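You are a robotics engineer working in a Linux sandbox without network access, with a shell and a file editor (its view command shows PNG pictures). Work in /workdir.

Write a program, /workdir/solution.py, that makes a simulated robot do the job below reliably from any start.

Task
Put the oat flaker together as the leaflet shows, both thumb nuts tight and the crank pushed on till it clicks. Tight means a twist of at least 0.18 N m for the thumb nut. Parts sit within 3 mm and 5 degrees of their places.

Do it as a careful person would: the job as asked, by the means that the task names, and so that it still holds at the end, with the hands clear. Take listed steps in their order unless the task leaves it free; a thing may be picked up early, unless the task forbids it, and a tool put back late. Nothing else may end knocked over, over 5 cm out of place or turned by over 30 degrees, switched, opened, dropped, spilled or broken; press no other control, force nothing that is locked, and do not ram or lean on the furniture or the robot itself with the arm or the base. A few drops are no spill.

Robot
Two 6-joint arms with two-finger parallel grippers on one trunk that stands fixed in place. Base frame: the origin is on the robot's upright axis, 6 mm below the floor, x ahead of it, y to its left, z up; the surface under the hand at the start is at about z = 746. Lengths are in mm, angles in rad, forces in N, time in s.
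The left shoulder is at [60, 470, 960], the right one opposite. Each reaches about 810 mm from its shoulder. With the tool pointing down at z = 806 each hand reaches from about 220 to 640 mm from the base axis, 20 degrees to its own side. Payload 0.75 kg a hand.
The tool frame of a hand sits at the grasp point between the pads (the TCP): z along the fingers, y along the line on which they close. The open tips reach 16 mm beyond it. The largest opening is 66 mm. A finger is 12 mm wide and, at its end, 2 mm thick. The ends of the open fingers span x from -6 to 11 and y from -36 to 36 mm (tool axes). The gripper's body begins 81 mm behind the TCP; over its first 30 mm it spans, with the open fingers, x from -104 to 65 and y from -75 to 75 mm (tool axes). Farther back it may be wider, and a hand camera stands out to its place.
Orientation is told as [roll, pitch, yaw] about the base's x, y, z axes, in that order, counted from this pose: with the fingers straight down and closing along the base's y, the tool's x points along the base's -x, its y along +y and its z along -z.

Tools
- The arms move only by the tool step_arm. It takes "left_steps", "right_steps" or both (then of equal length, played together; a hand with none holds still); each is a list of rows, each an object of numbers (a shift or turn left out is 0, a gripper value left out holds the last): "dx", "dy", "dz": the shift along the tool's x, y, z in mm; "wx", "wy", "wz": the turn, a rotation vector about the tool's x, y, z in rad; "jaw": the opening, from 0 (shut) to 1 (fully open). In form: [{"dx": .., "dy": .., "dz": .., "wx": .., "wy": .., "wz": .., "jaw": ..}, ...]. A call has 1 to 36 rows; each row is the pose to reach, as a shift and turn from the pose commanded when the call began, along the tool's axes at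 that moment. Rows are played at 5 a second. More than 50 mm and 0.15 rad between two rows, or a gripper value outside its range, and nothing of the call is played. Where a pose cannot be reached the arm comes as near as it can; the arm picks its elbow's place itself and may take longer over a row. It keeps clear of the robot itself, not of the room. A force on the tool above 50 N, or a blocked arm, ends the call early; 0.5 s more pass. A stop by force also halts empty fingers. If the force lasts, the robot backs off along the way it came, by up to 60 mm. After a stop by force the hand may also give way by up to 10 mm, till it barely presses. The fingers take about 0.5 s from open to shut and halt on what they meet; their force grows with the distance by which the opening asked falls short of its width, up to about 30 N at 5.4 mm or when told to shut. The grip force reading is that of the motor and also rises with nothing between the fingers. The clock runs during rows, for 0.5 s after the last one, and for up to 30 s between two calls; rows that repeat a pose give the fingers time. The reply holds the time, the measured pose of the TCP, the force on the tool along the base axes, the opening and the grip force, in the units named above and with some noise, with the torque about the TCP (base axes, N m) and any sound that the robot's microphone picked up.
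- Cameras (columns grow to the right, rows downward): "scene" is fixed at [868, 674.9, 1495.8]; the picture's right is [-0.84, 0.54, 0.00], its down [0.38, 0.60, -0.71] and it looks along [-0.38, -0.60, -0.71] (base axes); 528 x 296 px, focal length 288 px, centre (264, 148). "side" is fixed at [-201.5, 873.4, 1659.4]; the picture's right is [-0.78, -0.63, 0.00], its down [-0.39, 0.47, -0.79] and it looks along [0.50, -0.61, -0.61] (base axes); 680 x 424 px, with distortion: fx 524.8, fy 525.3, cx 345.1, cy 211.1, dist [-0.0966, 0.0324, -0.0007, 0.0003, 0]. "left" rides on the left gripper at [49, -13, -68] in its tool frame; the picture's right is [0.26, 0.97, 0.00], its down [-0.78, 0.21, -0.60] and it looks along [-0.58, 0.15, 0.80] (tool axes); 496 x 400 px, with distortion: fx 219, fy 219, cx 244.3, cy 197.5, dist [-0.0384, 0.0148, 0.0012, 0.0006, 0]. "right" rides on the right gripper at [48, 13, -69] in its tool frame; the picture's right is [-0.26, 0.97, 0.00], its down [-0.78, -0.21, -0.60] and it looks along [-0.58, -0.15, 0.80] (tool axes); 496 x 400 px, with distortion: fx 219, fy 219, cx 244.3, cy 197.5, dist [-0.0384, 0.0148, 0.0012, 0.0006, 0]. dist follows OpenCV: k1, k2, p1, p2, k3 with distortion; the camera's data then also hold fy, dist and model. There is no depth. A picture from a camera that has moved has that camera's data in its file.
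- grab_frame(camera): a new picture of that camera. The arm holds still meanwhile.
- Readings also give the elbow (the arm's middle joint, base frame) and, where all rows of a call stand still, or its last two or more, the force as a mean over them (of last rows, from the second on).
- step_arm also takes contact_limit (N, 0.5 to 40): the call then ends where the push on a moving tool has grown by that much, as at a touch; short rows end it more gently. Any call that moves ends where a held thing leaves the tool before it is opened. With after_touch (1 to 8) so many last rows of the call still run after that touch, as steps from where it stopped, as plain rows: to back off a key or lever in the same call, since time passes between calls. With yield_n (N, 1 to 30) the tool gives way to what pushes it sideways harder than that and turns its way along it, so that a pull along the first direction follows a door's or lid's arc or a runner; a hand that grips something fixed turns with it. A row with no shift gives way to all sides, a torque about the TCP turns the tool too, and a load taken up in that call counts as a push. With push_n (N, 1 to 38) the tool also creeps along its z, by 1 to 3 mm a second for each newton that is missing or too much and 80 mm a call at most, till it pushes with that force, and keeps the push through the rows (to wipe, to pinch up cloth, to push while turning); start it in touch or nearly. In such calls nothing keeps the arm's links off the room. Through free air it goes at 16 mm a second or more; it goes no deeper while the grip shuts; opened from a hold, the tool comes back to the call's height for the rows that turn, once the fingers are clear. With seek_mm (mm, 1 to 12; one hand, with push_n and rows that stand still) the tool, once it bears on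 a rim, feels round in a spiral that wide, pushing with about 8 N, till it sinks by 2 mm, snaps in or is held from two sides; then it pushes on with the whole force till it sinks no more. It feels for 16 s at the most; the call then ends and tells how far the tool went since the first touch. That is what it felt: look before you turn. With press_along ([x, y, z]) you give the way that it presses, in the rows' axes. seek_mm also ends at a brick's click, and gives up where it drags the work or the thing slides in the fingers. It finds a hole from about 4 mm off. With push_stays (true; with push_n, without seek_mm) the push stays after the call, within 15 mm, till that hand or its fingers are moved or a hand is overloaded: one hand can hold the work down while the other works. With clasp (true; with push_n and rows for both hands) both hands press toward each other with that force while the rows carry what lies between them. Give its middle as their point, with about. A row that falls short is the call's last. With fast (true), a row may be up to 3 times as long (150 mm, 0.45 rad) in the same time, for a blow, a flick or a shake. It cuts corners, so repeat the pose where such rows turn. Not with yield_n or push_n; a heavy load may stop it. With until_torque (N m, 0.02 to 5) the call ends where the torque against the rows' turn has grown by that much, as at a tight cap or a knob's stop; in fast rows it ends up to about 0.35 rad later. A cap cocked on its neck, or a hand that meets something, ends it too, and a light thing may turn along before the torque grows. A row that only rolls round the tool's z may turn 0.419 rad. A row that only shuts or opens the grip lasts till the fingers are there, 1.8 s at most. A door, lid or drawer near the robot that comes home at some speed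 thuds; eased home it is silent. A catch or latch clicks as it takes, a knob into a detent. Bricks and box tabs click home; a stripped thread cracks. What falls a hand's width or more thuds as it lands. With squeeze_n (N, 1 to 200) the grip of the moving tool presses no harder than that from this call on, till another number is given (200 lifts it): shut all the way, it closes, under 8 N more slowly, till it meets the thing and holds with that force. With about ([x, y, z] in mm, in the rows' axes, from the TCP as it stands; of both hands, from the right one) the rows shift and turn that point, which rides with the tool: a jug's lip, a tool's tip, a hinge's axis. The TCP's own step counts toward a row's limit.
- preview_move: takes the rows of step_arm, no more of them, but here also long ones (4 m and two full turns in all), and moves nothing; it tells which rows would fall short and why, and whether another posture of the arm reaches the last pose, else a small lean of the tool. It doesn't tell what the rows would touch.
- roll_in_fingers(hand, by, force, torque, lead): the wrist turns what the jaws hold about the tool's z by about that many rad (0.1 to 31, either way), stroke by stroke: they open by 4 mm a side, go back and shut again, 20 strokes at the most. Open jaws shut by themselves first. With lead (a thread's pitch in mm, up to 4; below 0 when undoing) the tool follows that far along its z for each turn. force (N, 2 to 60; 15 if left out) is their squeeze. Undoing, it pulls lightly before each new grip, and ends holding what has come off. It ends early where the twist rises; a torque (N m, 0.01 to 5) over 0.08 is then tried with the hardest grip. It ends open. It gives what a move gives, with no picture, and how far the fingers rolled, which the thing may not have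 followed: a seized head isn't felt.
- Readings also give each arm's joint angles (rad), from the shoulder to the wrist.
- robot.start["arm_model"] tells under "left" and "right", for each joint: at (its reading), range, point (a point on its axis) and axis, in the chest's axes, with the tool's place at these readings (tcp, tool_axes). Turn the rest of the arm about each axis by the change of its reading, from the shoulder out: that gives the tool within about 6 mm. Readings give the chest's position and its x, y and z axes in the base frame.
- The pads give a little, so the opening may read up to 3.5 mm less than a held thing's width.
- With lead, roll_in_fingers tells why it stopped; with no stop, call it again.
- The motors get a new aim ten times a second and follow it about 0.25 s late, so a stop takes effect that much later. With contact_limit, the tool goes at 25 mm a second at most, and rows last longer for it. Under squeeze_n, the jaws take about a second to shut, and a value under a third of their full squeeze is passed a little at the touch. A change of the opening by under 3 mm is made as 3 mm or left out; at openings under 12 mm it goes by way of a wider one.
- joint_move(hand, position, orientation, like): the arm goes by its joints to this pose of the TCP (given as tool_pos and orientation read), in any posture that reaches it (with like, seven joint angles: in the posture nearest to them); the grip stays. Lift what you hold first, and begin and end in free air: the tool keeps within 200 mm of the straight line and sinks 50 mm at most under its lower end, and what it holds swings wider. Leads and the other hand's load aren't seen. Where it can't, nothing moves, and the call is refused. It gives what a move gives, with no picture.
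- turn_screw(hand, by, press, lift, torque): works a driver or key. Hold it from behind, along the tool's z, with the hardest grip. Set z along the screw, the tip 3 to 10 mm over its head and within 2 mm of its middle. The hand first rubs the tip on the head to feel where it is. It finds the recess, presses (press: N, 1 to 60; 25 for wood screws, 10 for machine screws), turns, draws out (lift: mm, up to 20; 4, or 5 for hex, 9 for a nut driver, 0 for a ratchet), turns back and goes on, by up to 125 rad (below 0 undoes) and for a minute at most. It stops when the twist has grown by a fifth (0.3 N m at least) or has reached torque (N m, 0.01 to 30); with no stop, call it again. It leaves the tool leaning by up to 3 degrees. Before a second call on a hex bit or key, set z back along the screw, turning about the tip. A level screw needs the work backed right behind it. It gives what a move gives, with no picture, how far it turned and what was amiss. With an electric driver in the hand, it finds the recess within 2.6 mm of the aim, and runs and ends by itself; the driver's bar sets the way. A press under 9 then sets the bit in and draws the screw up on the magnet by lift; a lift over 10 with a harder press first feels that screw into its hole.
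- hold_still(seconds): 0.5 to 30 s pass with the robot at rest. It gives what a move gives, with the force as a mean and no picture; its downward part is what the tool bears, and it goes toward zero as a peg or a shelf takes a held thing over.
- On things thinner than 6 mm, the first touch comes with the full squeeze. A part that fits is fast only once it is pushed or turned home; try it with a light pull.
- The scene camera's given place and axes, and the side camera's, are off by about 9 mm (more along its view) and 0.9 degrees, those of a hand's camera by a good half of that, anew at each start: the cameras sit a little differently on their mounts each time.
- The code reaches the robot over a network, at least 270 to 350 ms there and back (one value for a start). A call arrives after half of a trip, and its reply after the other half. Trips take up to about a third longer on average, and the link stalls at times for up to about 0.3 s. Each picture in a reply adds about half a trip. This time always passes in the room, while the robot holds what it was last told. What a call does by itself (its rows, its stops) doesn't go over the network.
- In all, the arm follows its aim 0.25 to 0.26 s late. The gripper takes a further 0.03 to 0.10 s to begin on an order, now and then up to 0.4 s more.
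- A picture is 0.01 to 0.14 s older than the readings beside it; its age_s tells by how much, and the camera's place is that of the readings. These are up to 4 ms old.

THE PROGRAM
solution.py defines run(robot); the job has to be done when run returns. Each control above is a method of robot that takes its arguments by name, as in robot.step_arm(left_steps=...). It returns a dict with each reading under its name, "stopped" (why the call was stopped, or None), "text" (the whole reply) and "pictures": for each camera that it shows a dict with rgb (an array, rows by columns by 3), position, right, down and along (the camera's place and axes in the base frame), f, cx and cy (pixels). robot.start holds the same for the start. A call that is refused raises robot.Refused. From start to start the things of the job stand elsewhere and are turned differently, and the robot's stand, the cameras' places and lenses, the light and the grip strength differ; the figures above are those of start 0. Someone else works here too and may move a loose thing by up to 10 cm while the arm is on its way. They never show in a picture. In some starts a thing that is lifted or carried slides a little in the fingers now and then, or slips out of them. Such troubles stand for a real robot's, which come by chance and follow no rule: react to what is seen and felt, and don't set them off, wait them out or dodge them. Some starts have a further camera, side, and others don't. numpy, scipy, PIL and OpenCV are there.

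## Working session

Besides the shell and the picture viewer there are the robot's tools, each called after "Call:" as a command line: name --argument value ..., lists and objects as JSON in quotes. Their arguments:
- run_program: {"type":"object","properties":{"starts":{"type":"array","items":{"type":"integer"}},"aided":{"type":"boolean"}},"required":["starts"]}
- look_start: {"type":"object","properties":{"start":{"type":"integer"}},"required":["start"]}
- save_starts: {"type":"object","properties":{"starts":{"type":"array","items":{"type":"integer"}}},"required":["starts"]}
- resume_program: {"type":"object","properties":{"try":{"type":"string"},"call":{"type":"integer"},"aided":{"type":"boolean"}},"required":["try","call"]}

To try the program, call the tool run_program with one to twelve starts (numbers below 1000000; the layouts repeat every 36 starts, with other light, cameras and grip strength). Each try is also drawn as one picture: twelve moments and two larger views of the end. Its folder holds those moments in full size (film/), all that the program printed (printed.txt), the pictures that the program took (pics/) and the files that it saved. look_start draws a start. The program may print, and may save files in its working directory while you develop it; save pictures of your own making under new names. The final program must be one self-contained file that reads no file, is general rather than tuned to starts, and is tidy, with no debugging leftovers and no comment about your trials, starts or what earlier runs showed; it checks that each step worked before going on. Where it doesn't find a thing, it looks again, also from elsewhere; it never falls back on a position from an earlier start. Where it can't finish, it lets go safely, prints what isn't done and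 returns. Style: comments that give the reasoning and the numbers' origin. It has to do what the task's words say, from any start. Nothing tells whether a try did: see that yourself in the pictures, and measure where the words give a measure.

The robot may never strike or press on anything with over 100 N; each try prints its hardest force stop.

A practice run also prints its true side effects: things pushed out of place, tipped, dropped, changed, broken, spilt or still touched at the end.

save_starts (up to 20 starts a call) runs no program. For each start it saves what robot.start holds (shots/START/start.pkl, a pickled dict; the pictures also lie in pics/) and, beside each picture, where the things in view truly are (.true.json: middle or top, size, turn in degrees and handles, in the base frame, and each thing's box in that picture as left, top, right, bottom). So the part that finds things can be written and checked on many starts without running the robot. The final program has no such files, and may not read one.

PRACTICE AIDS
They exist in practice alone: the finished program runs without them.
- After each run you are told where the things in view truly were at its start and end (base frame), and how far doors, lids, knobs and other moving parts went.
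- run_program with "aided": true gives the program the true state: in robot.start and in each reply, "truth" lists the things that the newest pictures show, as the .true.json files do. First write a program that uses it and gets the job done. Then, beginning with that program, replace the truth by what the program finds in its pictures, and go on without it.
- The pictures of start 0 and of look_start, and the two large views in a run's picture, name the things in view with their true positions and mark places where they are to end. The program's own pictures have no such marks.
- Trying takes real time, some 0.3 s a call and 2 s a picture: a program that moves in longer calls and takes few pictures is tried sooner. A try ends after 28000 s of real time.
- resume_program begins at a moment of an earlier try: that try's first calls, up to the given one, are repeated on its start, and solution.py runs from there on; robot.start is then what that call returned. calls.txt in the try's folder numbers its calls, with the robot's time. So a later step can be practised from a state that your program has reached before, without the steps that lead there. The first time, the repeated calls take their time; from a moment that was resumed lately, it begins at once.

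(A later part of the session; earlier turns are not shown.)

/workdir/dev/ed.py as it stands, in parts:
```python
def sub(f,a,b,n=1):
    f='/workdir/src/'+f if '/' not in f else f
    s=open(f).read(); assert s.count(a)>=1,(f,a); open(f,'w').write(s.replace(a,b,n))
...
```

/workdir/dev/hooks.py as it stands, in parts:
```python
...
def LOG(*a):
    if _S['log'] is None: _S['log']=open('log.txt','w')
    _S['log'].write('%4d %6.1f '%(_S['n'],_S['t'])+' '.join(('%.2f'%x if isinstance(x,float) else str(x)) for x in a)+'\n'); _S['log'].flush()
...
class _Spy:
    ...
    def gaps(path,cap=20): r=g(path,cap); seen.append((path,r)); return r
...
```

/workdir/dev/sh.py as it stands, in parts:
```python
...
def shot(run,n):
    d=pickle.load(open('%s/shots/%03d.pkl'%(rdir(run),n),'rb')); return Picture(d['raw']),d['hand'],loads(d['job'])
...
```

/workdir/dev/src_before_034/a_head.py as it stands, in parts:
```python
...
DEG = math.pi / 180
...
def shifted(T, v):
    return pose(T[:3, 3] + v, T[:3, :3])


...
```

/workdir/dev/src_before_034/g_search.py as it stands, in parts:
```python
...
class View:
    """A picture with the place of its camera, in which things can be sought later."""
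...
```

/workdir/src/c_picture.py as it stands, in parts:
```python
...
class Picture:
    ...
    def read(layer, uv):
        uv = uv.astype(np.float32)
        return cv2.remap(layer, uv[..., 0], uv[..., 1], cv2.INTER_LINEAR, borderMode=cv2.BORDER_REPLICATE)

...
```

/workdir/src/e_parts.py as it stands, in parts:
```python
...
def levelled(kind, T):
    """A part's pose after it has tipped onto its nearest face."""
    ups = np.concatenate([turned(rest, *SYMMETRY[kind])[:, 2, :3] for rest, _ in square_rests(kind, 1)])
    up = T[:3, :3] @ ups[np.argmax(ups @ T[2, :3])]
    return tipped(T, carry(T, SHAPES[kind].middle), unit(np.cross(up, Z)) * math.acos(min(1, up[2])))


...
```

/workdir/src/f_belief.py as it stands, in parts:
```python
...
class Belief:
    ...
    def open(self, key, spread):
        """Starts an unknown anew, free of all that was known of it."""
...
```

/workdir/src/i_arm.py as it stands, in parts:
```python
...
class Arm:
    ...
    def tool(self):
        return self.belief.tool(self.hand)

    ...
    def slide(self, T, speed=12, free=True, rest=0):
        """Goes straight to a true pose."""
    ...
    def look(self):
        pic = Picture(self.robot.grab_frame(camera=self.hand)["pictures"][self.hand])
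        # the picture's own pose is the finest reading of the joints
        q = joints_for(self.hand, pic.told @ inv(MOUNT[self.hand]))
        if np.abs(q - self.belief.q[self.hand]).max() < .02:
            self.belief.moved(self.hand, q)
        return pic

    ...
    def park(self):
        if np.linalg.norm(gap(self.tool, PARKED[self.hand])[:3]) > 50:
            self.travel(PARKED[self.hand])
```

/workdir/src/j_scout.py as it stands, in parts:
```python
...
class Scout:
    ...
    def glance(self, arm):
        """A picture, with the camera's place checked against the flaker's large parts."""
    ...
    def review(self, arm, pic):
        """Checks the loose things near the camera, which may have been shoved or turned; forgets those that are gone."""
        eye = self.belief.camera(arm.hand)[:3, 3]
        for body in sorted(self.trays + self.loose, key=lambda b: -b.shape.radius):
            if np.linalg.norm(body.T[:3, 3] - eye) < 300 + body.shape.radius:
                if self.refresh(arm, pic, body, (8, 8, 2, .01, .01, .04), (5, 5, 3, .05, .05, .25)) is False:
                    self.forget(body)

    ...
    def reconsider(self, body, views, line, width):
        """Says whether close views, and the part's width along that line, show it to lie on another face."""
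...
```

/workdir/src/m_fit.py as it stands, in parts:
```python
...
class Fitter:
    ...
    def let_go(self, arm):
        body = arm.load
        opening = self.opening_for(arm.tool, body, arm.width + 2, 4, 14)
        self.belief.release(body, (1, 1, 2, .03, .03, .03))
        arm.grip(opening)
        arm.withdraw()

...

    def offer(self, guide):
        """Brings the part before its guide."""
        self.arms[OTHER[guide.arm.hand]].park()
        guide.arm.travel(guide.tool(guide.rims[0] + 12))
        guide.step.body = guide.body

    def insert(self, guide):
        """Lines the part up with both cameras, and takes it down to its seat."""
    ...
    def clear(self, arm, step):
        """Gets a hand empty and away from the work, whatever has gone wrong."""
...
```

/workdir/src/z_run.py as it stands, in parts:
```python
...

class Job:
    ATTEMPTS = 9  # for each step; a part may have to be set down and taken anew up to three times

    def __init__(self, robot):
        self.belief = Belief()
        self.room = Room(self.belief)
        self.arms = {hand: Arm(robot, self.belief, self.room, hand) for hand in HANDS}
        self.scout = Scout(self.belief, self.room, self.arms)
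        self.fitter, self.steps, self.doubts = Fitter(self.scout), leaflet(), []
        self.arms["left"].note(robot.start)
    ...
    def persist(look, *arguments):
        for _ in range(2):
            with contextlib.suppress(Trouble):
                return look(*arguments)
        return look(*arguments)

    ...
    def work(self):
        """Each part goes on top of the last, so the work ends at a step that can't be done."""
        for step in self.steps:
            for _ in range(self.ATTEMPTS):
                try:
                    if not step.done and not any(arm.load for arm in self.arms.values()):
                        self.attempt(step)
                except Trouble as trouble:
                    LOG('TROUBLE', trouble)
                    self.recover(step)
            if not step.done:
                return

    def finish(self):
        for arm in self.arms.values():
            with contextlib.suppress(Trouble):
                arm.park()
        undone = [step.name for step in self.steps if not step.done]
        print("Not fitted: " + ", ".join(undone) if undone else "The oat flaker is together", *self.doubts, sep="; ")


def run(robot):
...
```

```bash
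cd /workdir && cat dev/sh.py | cut -c1-250; cat src/g_search.py; sed -n 95,186p src/e_parts.py; ls runs | tail -20
```

```text
"""sh.py RUN n,n,.. [scale cols crop]: pictures with the belief (as it was when taken, or of the end with END=1) drawn in"""
import sys,os
sys.path.insert(0,'/workdir/dev')
import core; from core import *
import io
NS=vars(core)
class U(pickle.Unpickler):
    def persistent_load(s,p): return NS[p[1]] if p[0]=='c' else SHAPES[p[1]] if p[0]=='s' else None
def loads(b): return U(io.BytesIO(b)).load()
def rdir(run): return run if '/' in run else '/workdir/runs/'+run
def shot(run,n):
    d=pickle.load(open('%s/shots/%03d.pkl'%(rdir(run),n),'rb')); return Picture(d['raw']),d['hand'],loads(d['job'])
def endjob(run,i=-1): return loads(pickle.load(open(sorted(glob.glob(rdir(run)+'/cp/*.pkl'))[i],'rb'))['job'])
def lines(B,hand,pic):
    back=inv(B.camera(hand)); return [Outline(pic,b.shape,back@B.where(b),B.size,B.covers(hand,[b])) for b in B.bodies]
def flip(im,text):
    im=np.ascontiguousarray(im[::-1,::-1]); cv2.putText(im,text,(3,16),0,.55,(255,255,0),1); return im
if __name__=='__main__':
    run=sys.argv[1]; s=float(sys.argv[3]) if len(sys.argv)>3 else 1; cols=int(sys.argv[4]) if len(sys.argv)>4 else 3
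    crop=tuple(map(int,sys.argv[5].split(','))) if len(sys.argv)>5 else None; ims=[]
    for n in map(int,sys.argv[2].split(',')):
        pic,hand,job=shot(run,n)
        im=draw(pic,[] if os.environ.get('RAW') else lines(job.belief,hand,pic),int(math.ceil(s)),crop)
        if s!=math.ceil(s): im=cv2.resize(im,None,fx=s/math.ceil(s),fy=s/math.ceil(s),interpolation=cv2.INTER_AREA)
        ims.append(flip(im,'%d %s'%(n,hand)))
    mont(ims,'/workdir/dev/m.png',cols)
# ---------------------------------------------------------------- finding things anywhere

# A part's colour, the least share of its outline's inside that shows it, and the share of its
# edges that a picture usually shows (the polished rollers mirror what they lie on).
LOOKS = {"base": ("warm", .6, .7), "side": ("warm", .6, .62), "plate": ("warm", .6, .85), "block": ("pale", .5, .6),
         "clamp": ("dark", .4, .75), "nut": ("warm", .5, .75), "cup": ("blue", .05, .57), "brush": ("warm", .2, .6),
         "lid": ("warm", .6, .6), "hopper": ("grey", .4, .66), "long roller": ("grey", .6, .45),
         "short roller": ("grey", .6, .45), "crank": ("warm", .3, .62), "left tray": ("green", .3, .75),
         "right tray": ("green", .3, .75)}


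def colours(pic):
    """How well each pixel fits each colour, from 0 to 1; the table's grey sets the white balance."""
    logs = np.log(cv2.GaussianBlur(pic.rgb.astype(np.float32), (0, 0), 1) + 8)
    red, blue, light = logs[..., 0] - logs[..., 1], logs[..., 2] - logs[..., 1], logs.mean(2)
    table = (np.abs(red) < .15) & (np.abs(blue) < .25) & (light > np.percentile(light, 55))
    if table.sum() > 500:
        red, blue = red - np.median(red[table]), blue - np.median(blue[table])
        light = light - np.median(light[table])

    def over(value, limit, width=.1):
        return np.clip((value - limit) / width + .5, 0, 1).astype(np.float32)

    found = {"warm": over(red - blue, .36, .15) * over(red, .0), "blue": over(blue - red, .3, .15) * over(blue, .05),
             "green": over(-red - blue, .2, .1) * over(-red, .09) * over(-blue, .0)}
    grey = np.clip(1 - sum(found.values()), 0, 1)
    return dict(found, grey=grey, pale=grey * over(light, -.8, .4), dark=grey * over(-light, .6, .4))


class View:
    """A picture with the place of its camera, in which things can be sought later."""

    def __init__(self, belief, hand, pic):
        self.belief, self.pic, self.colour = belief, pic, colours(pic)
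        self.camera = belief.camera(hand)
        self.back, self.leads = inv(self.camera), {}
        self.robot = belief.covers(hand, [body for body in belief.bodies if not body.hand])

    def covers(self, but=()):
        return self.robot + [(b.shape, self.back @ b.T, self.belief.size, 1.0) for b in self.belief.bodies
                             if not b.hand and b not in but and "tray" not in b.kind]

    def shows(self, points, covers):
        """Which of these points, in the camera's frame, are in the picture with nothing in front."""
        free = self.pic.inside(self.pic.project(points)) & (points[:, 2] > 20)
        for shape, T, size, margin in covers:
            back = inv(T)
            free[free] = ~shape.hides(back[:3, 3] / size, carry(back, points[free]) / size, margin - 1)
        return free

    def lookup(self, layer, points, *first):
        uv = np.rint(self.pic.project(points)).astype(int)
        inside = self.pic.inside(uv, 1) & (points[..., 2] > 20)
        return layer[(*first, uv[..., 1] * inside, uv[..., 0] * inside)] * inside

    def unexplained(self, but=()):
        """1 where neither the robot nor a known thing is in the picture."""
        grid = np.mgrid[4:self.pic.h - 4:4, 4:self.pic.w - 4:4]
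        free = self.shows(self.pic.rays(np.c_[grid[1].ravel(), grid[0].ravel()]) * 900, self.covers(but))
        return cv2.resize(free.reshape(grid[0].shape).astype(np.float32), (self.pic.w, self.pic.h))

    def guesses(self, kind, rest, spots, yaws, free):
        """Rough poses with their scores: `rest` turned by one of the yaws and set on one of the spots."""
        shape, size, (colour, least, _) = SHAPES[kind], self.belief.size, LOOKS[kind]
        paint, found = self.colour[colour] * free, []
        # a first sieve: about the spot there is the colour, table or tray, and edges of all directions
        middles = carry(self.back, spots + carry(rest, shape.middle * size))
        width = 1 + int(2 * shape.radius * self.pic.f[0] / max(self.camera[2, 3] - spots[0, 2], 100))
        edges = np.array([cv2.dilate(layer * free, np.ones((width, width))) for layer in self.pic.nearness(4)[::2]])
        ground = cv2.blur(self.colour["pale"] + self.colour["green"], (width + 20, width + 20))
        likely = cv2.blur(paint, (width, width)) * (edges.min(0) > .15) * (ground > .2)
        spots = spots[self.lookup(likely, middles) > least / 12]
        # which edges show changes little within a tile
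        tiles = np.unique(spots[:, :2] // max(100, shape.radius), axis=0, return_inverse=True)[1].ravel()
        for tile, yaw in itertools.product(np.unique(tiles), yaws):
            here = spots[tiles == tile]
            T = self.back @ level(here.mean(0), yaw) @ rest
            shifts = ((here - here.mean(0)) @ self.back[:3, :3].T)[:, None].astype(np.float32)
            inside = self.lookup(paint, shifts + carry(T, shape.filling[:24] * size).astype(np.float32)).mean(1)
            here, shifts, inside = (a[inside > .6 * least] for a in (here, shifts, inside))
            if len(here):
                eye = inv(T)[:3, 3] / size
                p, run, weight, _ = shape.seen_from(eye)
                total = np.cumsum(weight * np.linalg.norm(np.cross(run, unit(p - eye)), axis=1))
                pick = np.searchsorted(total, (np.arange(48) + .5) / 48 * total[-1])
                pick = pick[~shape.hides(eye, p[pick])]
                q = shifts + carry(T, p[pick] * size).astype(np.float32)
                tangent = self.pic.project(q + (run[pick] @ T[:3, :3].T).astype(np.float32)) - self.pic.project(q)
                bins = np.rint(np.arctan2(tangent[..., 0], -tangent[..., 1]) / math.pi * Picture.BINS).astype(int)
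                edges = self.lookup(self.pic.nearness(6 if shape.radius > 100 else 4), q, bins % Picture.BINS)
                # a long thing's ends count as much as its flanks, which any straight edge would match
                t = unit(tangent[len(here) // 2])
                edges = edges @ (t @ np.linalg.inv(t.T @ t + np.eye(2)) * t).sum(1) / 2
                score = edges + .4 * np.minimum(inside / min(1, 1.7 * least), 1)
                found += [(score[i], level(here[i], yaw) @ rest) for i in np.argsort(-score)[:4] if score[i] > .4]
        return found

    def match(self, shape, T, P, but=(), tries=2):
        """Matches a shape that is near T, P being the covariance of that pose."""
        R, prior = both(self.back[:3, :3]), np.eye(7) * self.belief.doubt("size")[0] ** 2
        prior[:6, :6] = R @ P @ R.T
        return Match(self.pic, shape, self.back @ T, self.belief.size, prior, self.covers(but), tries)

    def paint(self, kind, match, but=()):
        """The share of a match's inside that has the part's colour, of what nothing hides."""
        points = carry(match.T, SHAPES[kind].filling * match.size)
        points = points[self.shows(points, self.covers(but))]
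        return self.lookup(self.colour[LOOKS[kind][0]], points).mean() if len(points) else 0.0

    def streaks(self, T, y):
        """How clearly something runs along a roller's axis at y: only the long shaft reaches beyond 70 mm."""
        middle = carry(self.back @ T, np.array([[0, y - 4, 0], [0, y, 0], [0, y + 4, 0]]) * self.belief.size)
        if not self.shows(middle, self.covers()).all():
            return []
        uv = self.pic.project(middle)
        normal = np.tile(unit(uv[2] - uv[0])[::-1] * [1, -1], (3, 1))
        return self.pic.peaks(uv, normal, np.zeros(3), SHAFT * self.pic.f[0] / middle[1, 2])[1][:, :2].mean(1)


def distinct(shape, scored, most):
    """The best poses that differ in more than a symmetry of the shape."""
    kept, clouds = [], []
    for _, T in sorted(scored, key=lambda s: -s[0]):
        cloud = carry(T, shape.filling)
        if all(np.linalg.norm(cloud[:30, None] - other, axis=2).min(1).mean() > 2.5 + shape.radius / 12
               for other in clouds):
            kept.append(T)
            clouds.append(cloud)
            if len(kept) == most:
                break
    return kept


class Sighting:
    """A thing's pose as several views have it together, and how well they bear it out.

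    A look-alike in one picture, such as a nut for the brush seen from above, fails in the others.
    """

    CAMERA = np.diag(np.array([1.2, 1.2, 1.2, .004, .004, .004]) ** 2)  # what the arm's play leaves open

    def __init__(self, kind, T, spread, views, but=()):
        self.kind, shape, P, tally = kind, SHAPES[kind], np.diag(np.square(spread)), [np.zeros(3)]
        for view in views:
            match = view.match(shape, T, P + self.CAMERA, but)
            if match.seen > .2:
                # a view counts by how much of the thing it shows
                tally.append(min(match.seen, 1) ** 2 * np.array([1, match.all_round, view.paint(kind, match, but)]))
                if match.share > .6 * LOOKS[kind][2]:
                    R = both(view.camera[:3, :3])
                    info = R @ match.info[:6, :6] @ R.T
                    info = np.linalg.solve(np.eye(6) + info @ self.CAMERA, info)
                    P = np.linalg.solve(np.eye(6) + P @ info, P)
                    T = nudge(T, P @ info @ gap(view.camera @ match.T, T))
        self.T, self.weight = T, np.sum(tally, 0)[0]
        self.share, self.paint = np.sum(tally, 0)[1:] / max(self.weight, 1e-6)
        # little seen is little proof
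        self.merit = (self.share / LOOKS[kind][2] - .17 / max(self.weight, .1)) * (self.paint > LOOKS[kind][1])
        if "roller" in kind:
            ends = [np.mean([b for view in views for b in view.streaks(T, y)] or [np.nan]) for y in (-81, 81)]
            if ends[1] > .5 or (ends[0] < .5 if kind == "long roller" else ends[0] > .5):
                self.merit = 0


def spots_about(centre, half, step):
    grid = np.mgrid[-half[0]:half[0] + 1:step, -half[1]:half[1] + 1:step].reshape(2, -1).T
    return carry(centre, np.c_[grid, np.zeros(len(grid))])


    "cup": Shape().lathe([(24, 0), (27.9, 52)]).ring(0 * Z, 24, -Z).ring(52 * Z, 27.9).ring(52 * Z, 24.8, hole=2),
    "brush": Shape().lathe([(6.6, 0), (6.6, 22), (7.8, 45), (7, 78), (7, 90), (9.4, 115)]).ring(115 * Z, 9.4),
    "left tray": tray_shape([(-27, 22, 11, 27), (93.5, 40.5, 3, 36), (93.5, 100, 3, 36)]),
    "right tray": tray_shape([(95, 72, 21, 20)] + [(x, y, 10, 24) for x in (-120, -46) for y in (-9, 99)]),
}.items()}

# kg, from the volumes and materials
MASS = {"side": .12, "block": .03, "clamp": .03, "plate": .07, "nut": .05, "cup": .06, "brush": .015,
        "long roller": .3, "short roller": .3, "crank": .1, "hopper": .15, "lid": .07}


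# The turns after which a part is as before: an axis, and into how many equal steps (0: any turn).
SYMMETRY = {"side": (Z, 2), "block": (Z, 2), "clamp": (Z, 2), "plate": (Z, 2), "nut": (Z, 0), "cup": (Z, 0),
            "brush": (Z, 0), "hopper": (Z, 0), "lid": (Z, 0), "long roller": (Y, 0), "short roller": (Y, 0),
            "crank": (Z, 1)}


def turned(T, axis, steps):
    return T @ np.array([pose(R=rot(a * axis)) for a in np.linspace(0, 2 * math.pi, steps or 24, endpoint=False)])


# How a part lies when laid out (the crank flat, nuts also aslant on a tray's rim), and how
# else it may after a fall: turns from upright, in degrees.
LAID_OUT = {"crank": [-90 * Y], "nut": [0 * X, 35 * X]}
FALLEN = {"side": [90 * X, 90 * Y], "block": [90 * X, 180 * X], "clamp": [90 * X], "nut": [90 * X, 180 * X],
          "cup": [86 * X, 180 * X], "brush": [89 * X], "hopper": [57 * X, 90 * X, 180 * X],
          "lid": [149 * X, 180 * X], "crank": [90 * Y]}


def rests(kind, size, fallen=False):
    """The ways in which a part can lie: its pose over a spot, and the yaws that differ."""
    shape, (axis, steps), found = SHAPES[kind], SYMMETRY[kind], []
    for turn in LAID_OUT.get(kind, [0 * X]) + FALLEN.get(kind, []) * fallen:
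        R = rot(turn * DEG)
        foot = np.r_[(R @ shape.middle)[:2], (shape.hull @ R[2]).min()]
        step = min(30 * DEG, 9 / shape.radius)
        period = 2 * math.pi if abs(R[2] @ axis) < .99 else 2 * math.pi / steps if steps else step
        found.append((pose(-foot * size, R), np.arange(0, period, step)))
    return found


def square_rests(kind, size):
    return [(rest, yaws) for rest, yaws in rests(kind, size, True) if np.abs(rest[2, :3]).max() > .99]


def tipped(T, centre, turn):
    return pose(centre, rot(turn)) @ shifted(T, -centre)


def levelled(kind, T):
    """A part's pose after it has tipped onto its nearest face."""
    ups = np.concatenate([turned(rest, *SYMMETRY[kind])[:, 2, :3] for rest, _ in square_rests(kind, 1)])
    up = T[:3, :3] @ ups[np.argmax(ups @ T[2, :3])]
    return tipped(T, carry(T, SHAPES[kind].middle), unit(np.cross(up, Z)) * math.acos(min(1, up[2])))


def upright(kind, T):
    return T[2, :3] @ rests(kind, 1)[0][0][2, :3] > .7


# Parts that look much alike on another face: the height of the axis along x, and the turns about it in degrees.
TWINS = {"nut": (11.5, [180]), "clamp": (CLAMP_HIGH / 2, [90, -90]), "block": (BLOCK_HIGH / 2, [90, -90, 180])}


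def finger_pose(sign, opening):
    return pose(sign * opening / 2 * Y, np.diag([1., sign, 1]))


# A finger in the tool frame, y counted from the inside of its tip.  The fingers part by 5
# degrees from the tips back.  The three edges are those that the hand's camera always sees.
TIP_FAR, TIP_NEAR, TIP_BACK = np.array([-1.6, 0, 16.3]), np.array([8.1, 0, 16.3]), np.array([8.1, 2.1, 16.3])
INNER_END, OUTER_END = np.array([-22.1, 5.6, -40.6]), np.array([14.6, 15.8, -15.6])
FINGER = (Shape().solid([TIP_FAR, TIP_NEAR, TIP_BACK, TIP_FAR + 2.1 * Y, OUTER_END, (-13, 15.8, -15.6), INNER_END,
                         (19, 5.2, -36), (19, 25, -36), (-22, 27, -40.6)])
          .solid([(x, y, z) for y in (6, 28) for x, z in [(-22, -40), (19, -35), (27, -41), (31, -49), (29, -56),
                                                          (21, -80), (-21, -80), (-25, -54)]]).done())
# the rail, the motor and wrist, the housing on the far side and the camera
PALM = (Shape().box((-22, 22), (-76, 76), (-107, -79)).box((-35, 35), (-34, 34), (-230, -107))
        .box((-120, -35), (-23, 23), (-146, -98)).box((20, 65), (-24, 24), (-95, -71)).done(10))
# The robot's own deck, which overhangs the table when the robot stands close, and the arms' feet on it.
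DECK = (Shape().box((-200, 185), (-610, 610), (785, 835)).box((0, 145), (405, 535), (835, 1000))
        .box((0, 145), (-535, -405), (835, 1000)).done(500))


def open_fingers():
    s = Shape(1).box((0, 1), (0, 1), (-200, -199))
    for sign in (1, -1):
        for a, b in ((TIP_FAR, INNER_END), (TIP_BACK, OUTER_END), (TIP_FAR, TIP_NEAR)):
            s.line(*carry(finger_pose(sign, 66), [a, b]), -Z, Z)
    return s.done()


033_start0
033_start10
033_start12
033_start14
033_start2
033_start20
033_start22
033_start28
033_start29
033_start3
033_start32
033_start8
034_start0
034_start14
034_start20
034_start21
034_start22
034_start25
034_start29
034_start3
```

```bash
cd /workdir && python - <<'E'
import sys; sys.path.insert(0,'dev')
from ed import *
sub('src/z_run.py','''                with contextlib.suppress(Trouble):
                    self.fitter.clear(arm, step)''','''                with contextlib.suppress(*SETBACKS):
                    self.fitter.clear(arm, step)''')
sub('src/z_run.py','''                except Trouble as trouble:
                    LOG('TROUBLE', trouble)''','''                except SETBACKS:
                    LOG('TROUBLE', __import__('sys').exc_info()[1])''')
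sub('src/z_run.py','''            with contextlib.suppress(Trouble):
                return look(*arguments)''','''            with contextlib.suppress(*SETBACKS):
                return look(*arguments)''')
sub('src/z_run.py','''        for arm in self.arms.values():
            with contextlib.suppress(Trouble):
                arm.park()
''','''        for arm in self.arms.values():
            with contextlib.suppress(*SETBACKS):
                if arm.load:
                    self.fitter.put_by(arm)
            with contextlib.suppress(*SETBACKS):
                arm.park()
''')
sub('src/z_run.py','''    except Trouble as trouble:
        print(trouble)''','''    except SETBACKS as trouble:
        print(trouble)''')
sub('src/z_run.py','''class Job:
''','''# Besides the troubles that are foreseen, a wild picture or reading may upset the arithmetic.
SETBACKS = Trouble, ArithmeticError, ValueError, IndexError, cv2.error


class Job:
''')
sub('src/m_fit.py','''    def offer(self, guide):''','''    def put_by(self, arm):
        """The last resort for a part that is held: straight down onto whatever is there."""
        for _ in range(4):
            arm.slide(shifted(arm.tool, -max(0, arm.gaps([arm.joints], 100)[0]) * Z), 6, free=False)
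        self.let_go(arm)

    def offer(self, guide):''')
E
cat dev/core.py | cut -c1-200 | head -20; grep -n -A14 "TAKE nut" runs/033_start2/log.txt | head -40 | cut -c1-200
```

```text
import glob,sys
import os; os.environ["OMP_NUM_THREADS"]=os.environ["OPENBLAS_NUM_THREADS"]="1"
sys.path.insert(0,'/workdir/dev')
for f in sorted(glob.glob('/workdir/src/*.py')): exec(compile(open(f).read(),f,'exec'))
from data import pics,lab
from mont import mont
import json,pickle,time
SC=np.array(json.load(open('/workdir/dev/scales.json')))*.9627
np.set_printoptions(precision=2,suppress=True,linewidth=180)
def draw(pic,lines,s=2,crop=None,gain=1.3,text=''):
    im=cv2.resize(np.clip(pic.rgb*gain,0,255).astype(np.uint8),None,fx=s,fy=s,interpolation=cv2.INTER_CUBIC)
    for l in lines:
        if l is None or not l.length: continue
        f=getattr(l,'found',np.ones(len(l.uv))*-1)
        for uv,k in zip(l.uv,f):
            u,v=np.round((uv+.5)*s-.5).astype(int); r=0 if s<3 else 1
            cv2.circle(im,(u,v),r,(0,255,255) if k<0 else (0,255,0) if k>.35 else (255,0,0),-1)
    if crop is not None:
        x0,y0,w,h=crop; x0=int(np.clip(x0,0,pic.w-w)); y0=int(np.clip(y0,0,pic.h-h)); im=im[y0*s:(y0+h)*s,x0*s:(x0+w)*s].copy()
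    cv2.putText(im,text,(3,16),0,.55,(255,255,0),1)
945: 409  975.6 TAKE nut left cost 1.6 tilt 36 w 23.6 spot None
946- 410  982.1   move right v42 to [ 340.  -376.9 1070.8] err [ 0.  -0.9  0.8] [ 0.1  0.  -0. ] w 65.5 F [1.7, 1.1, -3.9]
947- 411  985.8   move left v42 to [473.8 349.5 809.5] err [2.7 3.8 2.1] [-0.  -0.3  0.3] w 30.6 F [1.0, 0.4, 2.3]
948- 412  985.8 PIC 116 left
949- 412  985.8   TRUTH thumb nut [450.0, 329.0, 748.0] yaw 22.00 tilt 0 [740.0, 757.0]
950- 412  985.8   TRUTH thumb nut [590.0, 306.0, 748.0] yaw -150.00 tilt 0 [740.0, 757.0]
951- 412  985.8   match nut share 0.65 len 167 seen 0.99 sur 4.0 [-2.93  1.34 -2.63] [-0.18 -0.01 -0.34]
952- 413  989.2   move left v6 to [462.7 340.3 775.3] err [-0.6  1.5  0.1] [ 0.  -0.2  0.4] w 30.6 F [-0.8, -0.3, 3.4]
953- 414  989.2 PIC 117 left
954- 414  989.2   TRUTH thumb nut [450.0, 329.0, 748.0] yaw 22.00 tilt 0 [740.0, 757.0]
955- 414  989.2   TRUTH thumb nut [590.0, 306.0, 748.0] yaw -150.00 tilt 0 [740.0, 757.0]
956- 414  989.2   match nut share 0.74 len 200 seen 1.00 sur 3.2 [-1.68 -0.12 -2.  ] [-0.92  3.8   0.25]
957- 415  991.9   move left v6 to [458.2 337.1 758.6] err [-0.6  3.   6. ] [-0.4  0.3  0. ] w 29.8 F [-10.6, 5.8, 14.6]
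958- 416  993.5   move left v6 to [458.3 337.1 758.6] err [-0.5  3.   6. ] [-0.4  0.3  0. ] w 29.6 F [-9.0, 5.0, 17.3]
959- 417  995.1   move left v6 to [458.4 337.1 758.5] err [-0.3  3.   6. ] [-0.5  0.6 -0.2] w 29.5 F [-8.7, 5.7, 20.1]
--
1201: 562 1469.7 TAKE nut left cost 3.5 tilt 3 w 23.6 spot [316. -15. 739.]
1202- 563 1474.9   move right v42 to [ 341.9 -375.  1071.3] err [1.9 1.  1.3] [-0.  -0.1  0.2] w 35.2 F [6.5, 3.1, 4.2]
1203- 564 1481.0   move left v42 to [592.8 310.2 809.5] err [-0.7  1.9 -4.1] [-0.1  0.2  0.4] w 30.6 F [0.9, -1.0, 3.9]
1204- 565 1481.0 PIC 137 left
1205- 565 1481.0   TRUTH thumb nut [438.0, -81.0, 894.0] yaw -6.00 tilt 0 [885.0, 903.0]
1206- 565 1481.0   TRUTH thumb nut [590.0, 306.0, 748.0] yaw -150.00 tilt 0 [740.0, 757.0]
1207- 565 1481.0   match left tray share 0.55 len 302 seen 0.48 sur 2.1 [1.52 0.7  0.38] [ 0.   -0.08  0.24]
1208- 565 1481.0   match brush share 0.63 len 217 seen 0.81 sur 5.9 [ 0.58 -2.71 -0.64] [ 0.52 -0.04 -2.35]
1209- 565 1481.0   match nut share 0.19 len 195 seen 0.99 sur 2.9 [ 1.74  0.69 -1.13] [ 0.29 -0.55  0.03]
1210- 565 1481.0   match nut share 0.85 len 190 seen 0.99 sur 2.1 [-3.21 -5.93 -0.99] [  3.61  -2.97 -10.51]
1211- 566 1484.2   move left v6 to [587.7 297.9 777.6] err [-0.2 -1.8 -1.8] [ 0.   0.  -0.3] w 30.6 F [2.2, -0.8, 3.3]
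1212- 567 1484.2 PIC 138 left
1213- 567 1484.2   TRUTH thumb nut [438.0, -81.0, 894.0] yaw -6.00 tilt 0 [885.0, 903.0]
1214- 567 1484.2   TRUTH thumb nut [590.0, 306.0, 748.0] yaw -150.00 tilt 0 [740.0, 757.0]
1215- 567 1484.2   match left tray share 0.47 len 412 seen 0.55 sur 1.5 [ 0.78 -0.34  0.7 ] [-0.06 -0.05  0.15]
--
1331: 596 1550.9 TAKE nut left cost 1.5 tilt 23 w 23.6 spot None
1332- 597 1556.6   move left v42 to [454.6 108.8 818.2] err [0.5 1.2 0.3] [ 0.2 -0.1  0.3] w 31.0 F [-1.3, -0.3, 3.2]
1333- 598 1556.6 PIC 150 left
1334- 598 1556.6   TRUTH thumb nut [438.0, -81.0, 894.0] yaw -6.00 tilt 0 [885.0, 903.0]
1335- 598 1556.6   TRUTH thumb nut [428.0, 105.0, 757.0] yaw -33.00 tilt 90 [742.0, 772.0]
1336- 598 1556.6   match left tray share 0.88 len 395 seen 0.40 sur 1.7 [-0.   -0.16  0.21] [-0.08  0.1   0.24]
1337- 598 1556.6   match nut share 0.58 len 127 seen 0.99 sur 1.5 [-3.97  0.31  1.13] [-1.41  1.01 -0.18]
1338- 599 1559.7   move left v6 to [440.4 107.8 786.5] err [-0.7 -0.4 -0.3] [-0.1 -0.  -0.2] w 31.0 F [2.1, -0.8, 3.7]
```

```bash
cd /workdir && cat > dev/t36.py <<'E'
from sh import *
import re
out=[]
core.LOG=lambda *a: out.append(a) if a[0]=='TWINS' else None
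for run in sys.argv[1:]:
    L=open('/workdir/runs/%s/log.txt'%run).read().split('\n')
    for i,l in enumerate(L):
        m=re.search(r'TAKE (nut|clamp|block) ',l)
        if not m: continue
        kind=m[1]; P=[]; w=None; tr=[]
        for k in L[i+1:i+80]:
            if 'TROUBLE' in k or 'TAKE' in k: break
            if ' PIC ' in k: P.append(int(k.split()[3]))
            if 'TRUTH' in k: tr.append((np.array(eval(re.search(r'\[.*?\]',k)[0])),re.search(r'tilt (\S+)',k)[1]))
            g=re.search(r'grip \w+ 0.0 -> (\S+)',k)
            if g: w=float(g[1]); break
        if w is None or len(P)<2: continue
        views=[]
        for n in P[-2:]:
            pic,hand,job=shot(run,n); sc=job.scout; arm=job.arms[hand]; arm.look=lambda:pic
            body=min([b for b in sc.loose if b.kind==kind],key=lambda b:np.linalg.norm(b.T[:3,3]-arm.tool[:3,3]))
            flat=levelled(kind,body.T)
            t=min(tr,key=lambda t:np.linalg.norm(t[0]-body.T[:3,3]))[1] if tr else '?'
            if t in('0','90','180'): body.T=flat
            sc.glance(arm); sc.review(arm,pic); views.append(View(job.belief,hand,pic))
        if body not in job.belief.bodies: print(run,kind,P,'lost'); continue
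        views[0].belief=job.belief
        was=math.acos(np.clip(body.T[2,2],-1,1))/DEG
        r=sc.reconsider(body,views,arm.tool[:3,1],w+.45)
        print(run[4:],kind,P,'truth',t,'was %.0f'%was,'->',int(math.acos(np.clip(body.T[2,2],-1,1))/DEG) if r else '',*out[-1][3:],'w %.1f'%((w+.45)/job.belief.size),'<<<<'*int(r),flush=True)
E
cd dev; (python t36.py 033_start{0,2,3,8,10,12} > /tmp/a.txt 2>&1 & python t36.py 033_start{14,20,22,28,29,32} > /tmp/b.txt 2>&1; wait); cat /tmp/a.txt /tmp/b.txt
```

```text
start0 block [61, 62] truth 0 was 0 ->  [1.09 0.87 0.75 1.12] [1, 0, 0, 1] w 18.1 
start0 block [67, 68] truth 0 was 0 ->  [1.02 0.81 0.9  1.05] [1, 0, 0, 1] w 18.1 
start0 block [72, 73] truth 0 was 1 ->  [0.89 0.6  0.77 1.01] [1, 0, 0, 1] w 18.5 
start0 clamp [91, 92] truth 0 was 0 ->  [0.91 0.61 0.62] [1, 0, 0] w 17.8 
start0 clamp [97, 98] truth 0 was 0 ->  [0.85 0.74 0.74] [1, 0, 0] w 18.1 
start0 clamp [102, 103] truth 0 was 0 ->  [0.85 0.65 0.65] [1, 0, 0] w 18.1 
start0 nut [125, 126] truth 0 was 2 ->  [0.97 0.6 ] [1, 1] w 25.0 
start0 nut [144, 145] truth 0 was 1 ->  [0.95 0.59] [1, 1] w 25.0 
start0 nut [164, 165] truth 0 was 1 ->  [0.9  0.59] [1, 1] w 25.4 
start0 nut [183, 184] truth 0 was 1 ->  [0.87 0.56] [1, 1] w 25.0 
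start0 nut [188, 189] truth 0 was 1 ->  [0.93 0.57] [1, 1] w 25.0 
start2 block [59, 60] truth 0 was 1 ->  [0.84 0.87 0.8  1.03] [1, 0, 0, 1] w 18.1 
start2 block [64, 65] truth 0 was 0 ->  [1.08 0.89 0.93 0.99] [1, 0, 0, 1] w 18.0 
start2 block [70, 71] truth 0 was 1 ->  [1.13 0.89 0.99 1.2 ] [0, 0, 0, 0] w 18.2 
start2 block [75, 76] truth 0 was 0 ->  [1.07 0.92 0.86 1.21] [1, 0, 0, 1] w 18.0 
start2 clamp [93, 94] truth 0 was 0 ->  [0.84 0.58 0.56] [1, 0, 0] w 18.1 
start2 clamp [99, 100] truth 0 was 0 ->  [0.97 0.56 0.53] [1, 0, 0] w 18.0 
start2 clamp [104, 105] truth 0 was 0 ->  [0.87 0.63 0.63] [1, 0, 0] w 18.1 
start2 nut [116, 117] truth 0 was 3 ->  [0.99 0.78] [1, 1] w 25.4 
start2 nut [137, 138] truth 0 was 1 ->  [0.9  0.44] [0, 0] w 26.1 
start2 nut [150, 151] truth 90 was 90 -> 89 [0.55 0.82] [0, 0] w 25.7 <<<<
start3 block [58, 59] truth 0 was 0 ->  [1.07 0.87 0.78 1.23] [1, 0, 0, 1] w 18.0 
start3 block [63, 64] truth 0 was 1 ->  [0.91 0.62 0.65 0.83] [1, 0, 0, 1] w 18.0 
start3 block [69, 70] truth 0 was 1 ->  [1.03 0.63 0.72 1.16] [0, 0, 0, 0] w 21.2 
start3 block [74, 75] truth 0 was 0 ->  [0.87 0.85 0.78 1.02] [1, 0, 0, 1] w 17.8 
start3 clamp [93, 94] truth 0 was 0 ->  [1.08 0.74 0.76] [1, 0, 0] w 17.8 
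start3 clamp [98, 99] truth 0 was 1 ->  [1.01 0.55 0.58] [1, 0, 0] w 17.8 
start3 clamp [104, 105] truth 0 was 0 ->  [1.1  0.77 0.76] [1, 0, 0] w 18.1 
start3 clamp [109, 110] truth 0 was 1 ->  [0.97 0.61 0.61] [1, 0, 0] w 17.8 
start3 nut [121, 122] truth 0 was 1 ->  [0.94 0.59] [1, 1] w 24.9 
start3 nut [143, 144] truth 0 was 2 ->  [0.85 0.63] [1, 1] w 25.2 
start3 nut [148, 149] truth 0 was 2 ->  [0.91 0.67] [1, 1] w 25.4 
start8 block [44, 45] truth 0 was 0 -> 179 [1.02 0.71 0.75 1.26] [1, 0, 0, 1] w 17.9 <<<<
start8 block [50, 51] truth 0 was 0 ->  [1.18 1.   0.89 1.24] [1, 0, 0, 1] w 17.7 
start8 block [55, 56] truth 0 was 0 ->  [0.94 0.63 0.78 1.08] [1, 0, 0, 1] w 17.9 
start8 clamp [73, 74] truth 0 was 0 ->  [0.81 0.68 0.67] [1, 0, 0] w 17.9 
start8 clamp [79, 80] truth 0 was 0 ->  [0.88 0.65 0.62] [0, 1, 1] w 15.8 
start8 clamp [84, 85] truth 90 was 3 -> 89 [0.49 0.92 0.91] [0, 0, 0] w 16.0 <<<<
start10 block [44, 45] truth 0 was 0 ->  [1.07 0.92 0.77 1.17] [1, 0, 0, 1] w 18.2 
start10 block [50, 51] truth 0 was 0 ->  [1.07 0.83 0.73 1.21] [1, 0, 0, 1] w 17.8 
start10 block [55, 56] truth 0 was 0 ->  [1.12 0.87 0.84 1.11] [1, 0, 0, 1] w 18.2 
start10 clamp [98, 99] truth 0 was 0 ->  [0.83 0.73 0.71] [1, 0, 0] w 18.2 
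start10 clamp [104, 105] truth 0 was 0 ->  [0.89 0.63 0.61] [1, 0, 0] w 18.2 
start10 clamp [109, 110] truth 0 was 1 ->  [0.96 0.58 0.59] [0, 0, 0] w 16.0 
start12 block [42, 43] truth 0 was 0 -> 179 [1.12 0.79 0.9  1.32] [1, 0, 0, 1] w 18.0 <<<<
start12 block [47, 48] truth 0 was 0 ->  [1.11 0.81 0.69 1.23] [1, 0, 0, 1] w 17.7 
start14 block [45, 46] truth 0 was 0 ->  [1.13 0.74 0.78 1.1 ] [1, 0, 0, 1] w 18.0 
start14 block [51, 52] truth 0 was 0 -> 178 [1.   0.8  0.95 1.23] [1, 0, 0, 1] w 18.0 <<<<
start14 block [56, 57] truth 0 was 1 ->  [0.89 0.84 0.8  0.98] [1, 0, 0, 1] w 18.0 
start14 clamp [74, 75] truth 0 was 0 ->  [0.94 0.67 0.68] [1, 0, 0] w 18.0 
start14 clamp [80, 81] truth 0 was 0 ->  [0.83 0.62 0.6 ] [0, 0, 0] w 18.9 
start14 nut [94, 95] truth 0 was 2 ->  [0.96 0.55] [1, 1] w 25.4 
start14 nut [122, 123] truth 0 was 1 ->  [0.96 0.69] [1, 1] w 25.4 
start20 block [47, 48] truth 0 was 0 ->  [0.89 0.82 0.76 1.07] [1, 0, 0, 1] w 17.8 
start20 block [53, 54] truth 0 was 0 ->  [1.09 0.68 0.66 1.17] [1, 0, 0, 1] w 18.1 
start20 block [58, 59] truth 0 was 1 ->  [1.05 0.67 0.63 1.21] [1, 0, 0, 1] w 18.1 
start20 clamp [77, 78] truth 0 was 0 ->  [0.86 0.66 0.68] [1, 0, 0] w 17.9 
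start20 clamp [83, 84] truth 0 was 1 ->  [0.79 0.6  0.61] [1, 0, 0] w 17.9 
start20 nut [95, 96] truth 0 was 0 ->  [0.95 0.72] [1, 1] w 25.2 
start20 nut [119, 120] truth 0 was 1 ->  [0.95 0.66] [1, 1] w 25.5 
start22 block [68, 69] truth 0 was 0 ->  [1.13 0.6  0.78 1.27] [1, 0, 0, 1] w 18.1 
start22 block [73, 74] truth 0 was 0 ->  [0.86 0.75 0.8  1.01] [1, 0, 0, 1] w 17.8 
start22 block [81, 82] truth 0 was 0 ->  [0.94 0.64 0.7  0.95] [1, 0, 0, 1] w 17.8 
start22 block [86, 87] truth 0 was 0 ->  [0.93 0.69 0.76 1.01] [1, 0, 0, 1] w 17.8 
start22 clamp [104, 105] truth 0 was 0 ->  [0.95 0.79 0.8 ] [1, 0, 0] w 17.8 
start22 clamp [109, 110] truth 0 was 1 -> 93 [0.89 0.98 0.98] [0, 1, 1] w 17.8 <<<<
start22 clamp [115, 116] truth 0 was 0 ->  [0.86 0.55 0.55] [0, 0, 0] w 17.8 
start22 clamp [120, 121] truth 0 was 0 ->  [1.07 0.82 0.83] [1, 0, 0] w 17.8 
start22 nut [132, 133] truth 0 was 1 ->  [0.89 0.54] [1, 1] w 25.3 
start22 nut [157, 158] truth 0 was 1 ->  [0.92 0.54] [1, 1] w 25.0 
start22 nut [162, 163] truth 0 was 0 ->  [0.85 0.69] [1, 1] w 25.0 
start28 block [47, 48] truth 0 was 0 ->  [1.06 0.83 0.97 1.17] [1, 0, 0, 1] w 17.8 
start28 block [53, 54] truth 0 was 0 ->  [0.99 0.72 0.8  1.17] [1, 0, 0, 1] w 17.8 
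start28 block [58, 59] truth 0 was 0 ->  [1.12 0.94 0.73 1.31] [0, 0, 0, 0] w 17.8 
start28 clamp [76, 77] truth 0 was 0 ->  [1.   0.9  0.91] [1, 0, 0] w 17.8 
start28 clamp [84, 85] truth 0 was 0 ->  [0.93 0.71 0.73] [1, 0, 0] w 17.8 
start28 clamp [89, 90] truth 0 was 0 ->  [0.75 0.5  0.52] [1, 0, 0] w 18.2 
start28 nut [106, 107] truth 0 was 1 ->  [0.9  0.49] [1, 1] w 25.6 
start28 nut [133, 134] truth 0 was 0 ->  [0.98 0.7 ] [1, 1] w 25.2 
start29 block [45, 46] truth 0 was 0 ->  [1.02 0.62 0.66 1.06] [1, 0, 0, 1] w 18.0 
start29 block [51, 52] truth 0 was 0 -> 179 [1.09 0.83 0.76 1.29] [1, 0, 0, 1] w 18.0 <<<<
start29 block [56, 57] truth 0 was 0 ->  [1.04 1.   0.91 1.03] [1, 0, 0, 1] w 17.8 
start29 clamp [76, 77] truth 0 was 0 ->  [0.97 0.71 0.71] [1, 0, 0] w 18.0 
start29 clamp [85, 86] truth 0 was 0 ->  [1.   0.78 0.77] [1, 0, 0] w 17.8 
start29 clamp [90, 91] truth 0 was 1 ->  [0.9  0.73 0.72] [1, 0, 0] w 18.0 
start29 nut [106, 107] truth 0 was 1 ->  [0.8  0.47] [1, 1] w 25.1 
start29 nut [126, 127] truth 0 was 169 -> 11 [0.71 0.98] [0, 0] w 26.6 <<<<
start29 nut [131, 132] truth 90 was 90 -> 89 [0.6  0.77] [1, 1] w 25.3 <<<<
start32 block [60, 61] truth 0 was 0 -> 179 [1.14 0.89 0.76 1.35] [1, 0, 0, 1] w 18.1 <<<<
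start32 block [66, 67] truth 0 was 0 ->  [1.12 0.68 0.82 1.3 ] [1, 0, 0, 1] w 18.1 
start32 block [71, 72] truth 0 was 0 ->  [1.11 0.7  0.64 1.25] [1, 0, 0, 1] w 18.1 
start32 clamp [89, 90] truth 0 was 0 ->  [1.01 0.78 0.79] [1, 0, 0] w 18.1 
start32 clamp [96, 97] truth 0 was 0 ->  [0.92 0.54 0.49] [0, 0, 0] w 18.1 
start32 clamp [101, 102] truth 0 was 0 ->  [0.92 0.74 0.73] [1, 0, 0] w 18.1 
```

```bash
cd /workdir && sed -n 150,228p src/c_picture.py; grep -h "TRUTH.*block.*tilt \(9\|8\|1[0-9][0-9]\)" runs/03[0-3]*/log.txt -l; grep "TRUTH.*block.*tilt \(9\|8\|1[0-9][0-9]\)" runs/03[0-3]*/log.txt | awk '{print $1,$(NF-2)}' | sort | uniq -c
```

```text
                                             np.clip(at[..., 0], 0, self.pic.w - 1)]
            return (value * self.pic.inside(at, 1)) @ w - .004 * (z * z).sum(1)

        def leaders(z, value, n, apart):
            order, found = z[np.argsort(-value)], []
            while len(order) and len(found) < n:
                found.append(order[0])
                order = order[np.linalg.norm((order - order[0]) * swing, axis=1) > apart]
            return np.array(found)

        reach = 6 if swing[0] > 7 else 3
        count = int(np.clip(12 * np.prod(np.maximum(2.5 * swing / reach, 1)), 200, 5000))
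        z = rng.normal(size=(count, 7)) * np.clip(swing / reach, 0, 1.25)
        z = leaders(z, score(z, reach), 3 * most, reach)
        for reach, stride in [(6, 4), (6, 3), (3, 2.5), (3, 1.5), (3, 1)][0 if reach == 6 else 2:]:
            trial = z[:, None] + rng.normal(size=(len(z), 50, 7)) * np.minimum(.6 * stride / swing, .5)
            trial[:, 0] = z
            value = score(trial.reshape(-1, 7), reach).reshape(len(z), -1)
            z = trial[np.arange(len(z)), value.argmax(1)]
        return leaders(z, value.max(1), most, 2.5) @ axes


class Match:
    """The pose and size of a shape that best explain a picture's edges, given a prior with covariance P.

    `share` is the part of the expected edge length that was found; `all_round` is the like, but
    low unless edges of all directions were.  `seen` is the part that nothing hides.  `info` and
    `pull` are the picture's own say (inverse covariance and gradient) at the pose found.
    """

    NOISE = 1.6  # px, as if each pixel of edge were that far off: neighbours err together, by about 0.3 px

    def __init__(self, pic, shape, T, size, P, covers=(), tries=4):
        self.share = self.all_round = self.length = self.seen = self.surprise = 0.0
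        self.merit, self.T, self.size = -np.inf, T, size
        line = Outline(pic, shape, T, size, covers)
        if line.length < 25:
            return
        values, vectors = np.linalg.eigh(P)
        root = vectors * np.sqrt(np.maximum(values, 1e-14))
        starts = [np.zeros(7)]
        if np.sqrt(((line.J @ root) ** 2).sum(1).mean()) > 1.5:
            starts += list(line.guesses(root, np.random.default_rng(0), tries))
        for z in starts:
            if np.abs(line.J @ root @ z).max() > 8:
                own = Outline(pic, shape, nudge(T, root @ z), size + root[6] @ z, covers)
            else:
                own = line
            if own.length >= 25:
                z, merit = self.settle(own, T, size, root, z, ((4, 2.0), (3, 1.2), (2, .8)))[:2]
                merit = merit * min(1, own.length / line.length) * min(line.length, 400) / 6 - z @ z / 2
                if merit > self.merit:
                    self.merit, best = merit, z
        if self.merit > -np.inf:
            line = Outline(pic, shape, nudge(T, root @ best), size + root[6] @ best, covers, most=500)
            if line.length >= 25:
                z, self.share, self.info, self.pull = self.settle(line, T, size, root, best, ((2, .9), (2, .7)))
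                self.T, self.size, self.surprise = nudge(T, root @ z), size + root[6] @ z, math.sqrt(z @ z)
                self.line, self.length, self.seen = line, line.length, line.length / max(line.whole, 1)
                found, expected = (np.linalg.det(line.normal.T * w * line.weight @ line.normal) for w in (line.found, 1))
                self.all_round = math.sqrt(max(found, 0) / (expected + 1e-9))

    def settle(self, line, T, size, root, z, rounds):
        """Weighted least squares, in which each sample leans toward the edges near it."""
        for reach, sigma in rounds:
            line.place(nudge(T, root @ z), size + root[6] @ z)
            offset, clear = line.pic.peaks(line.uv, line.normal, line.dark, reach)
            A, start = line.J @ root, z
            for _ in range(4):
                miss = offset - (A @ (z - start))[:, None]
                like = clear * np.exp(-.5 * (miss / sigma) ** 2)
                w = like / (like.sum(1, keepdims=True) + .15) * (line.weight / self.NOISE ** 2)[:, None]
                wsum, wmiss = w.sum(1), (w * miss).sum(1)
                step = np.linalg.solve(A.T * wsum @ A + np.eye(7), A.T @ wmiss - z)
                z = z + step
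        line.found = like.max(1)
        line.miss = (w * offset).sum(1) / (wsum + 1e-9)
        line.trust = wsum
        return z, line.found @ line.weight / line.length, line.J.T * wsum @ line.J, line.J.T @ (wmiss - wsum * (A @ step))
runs/033_start12/log.txt
     26 runs/033_start12/log.txt: 90
```

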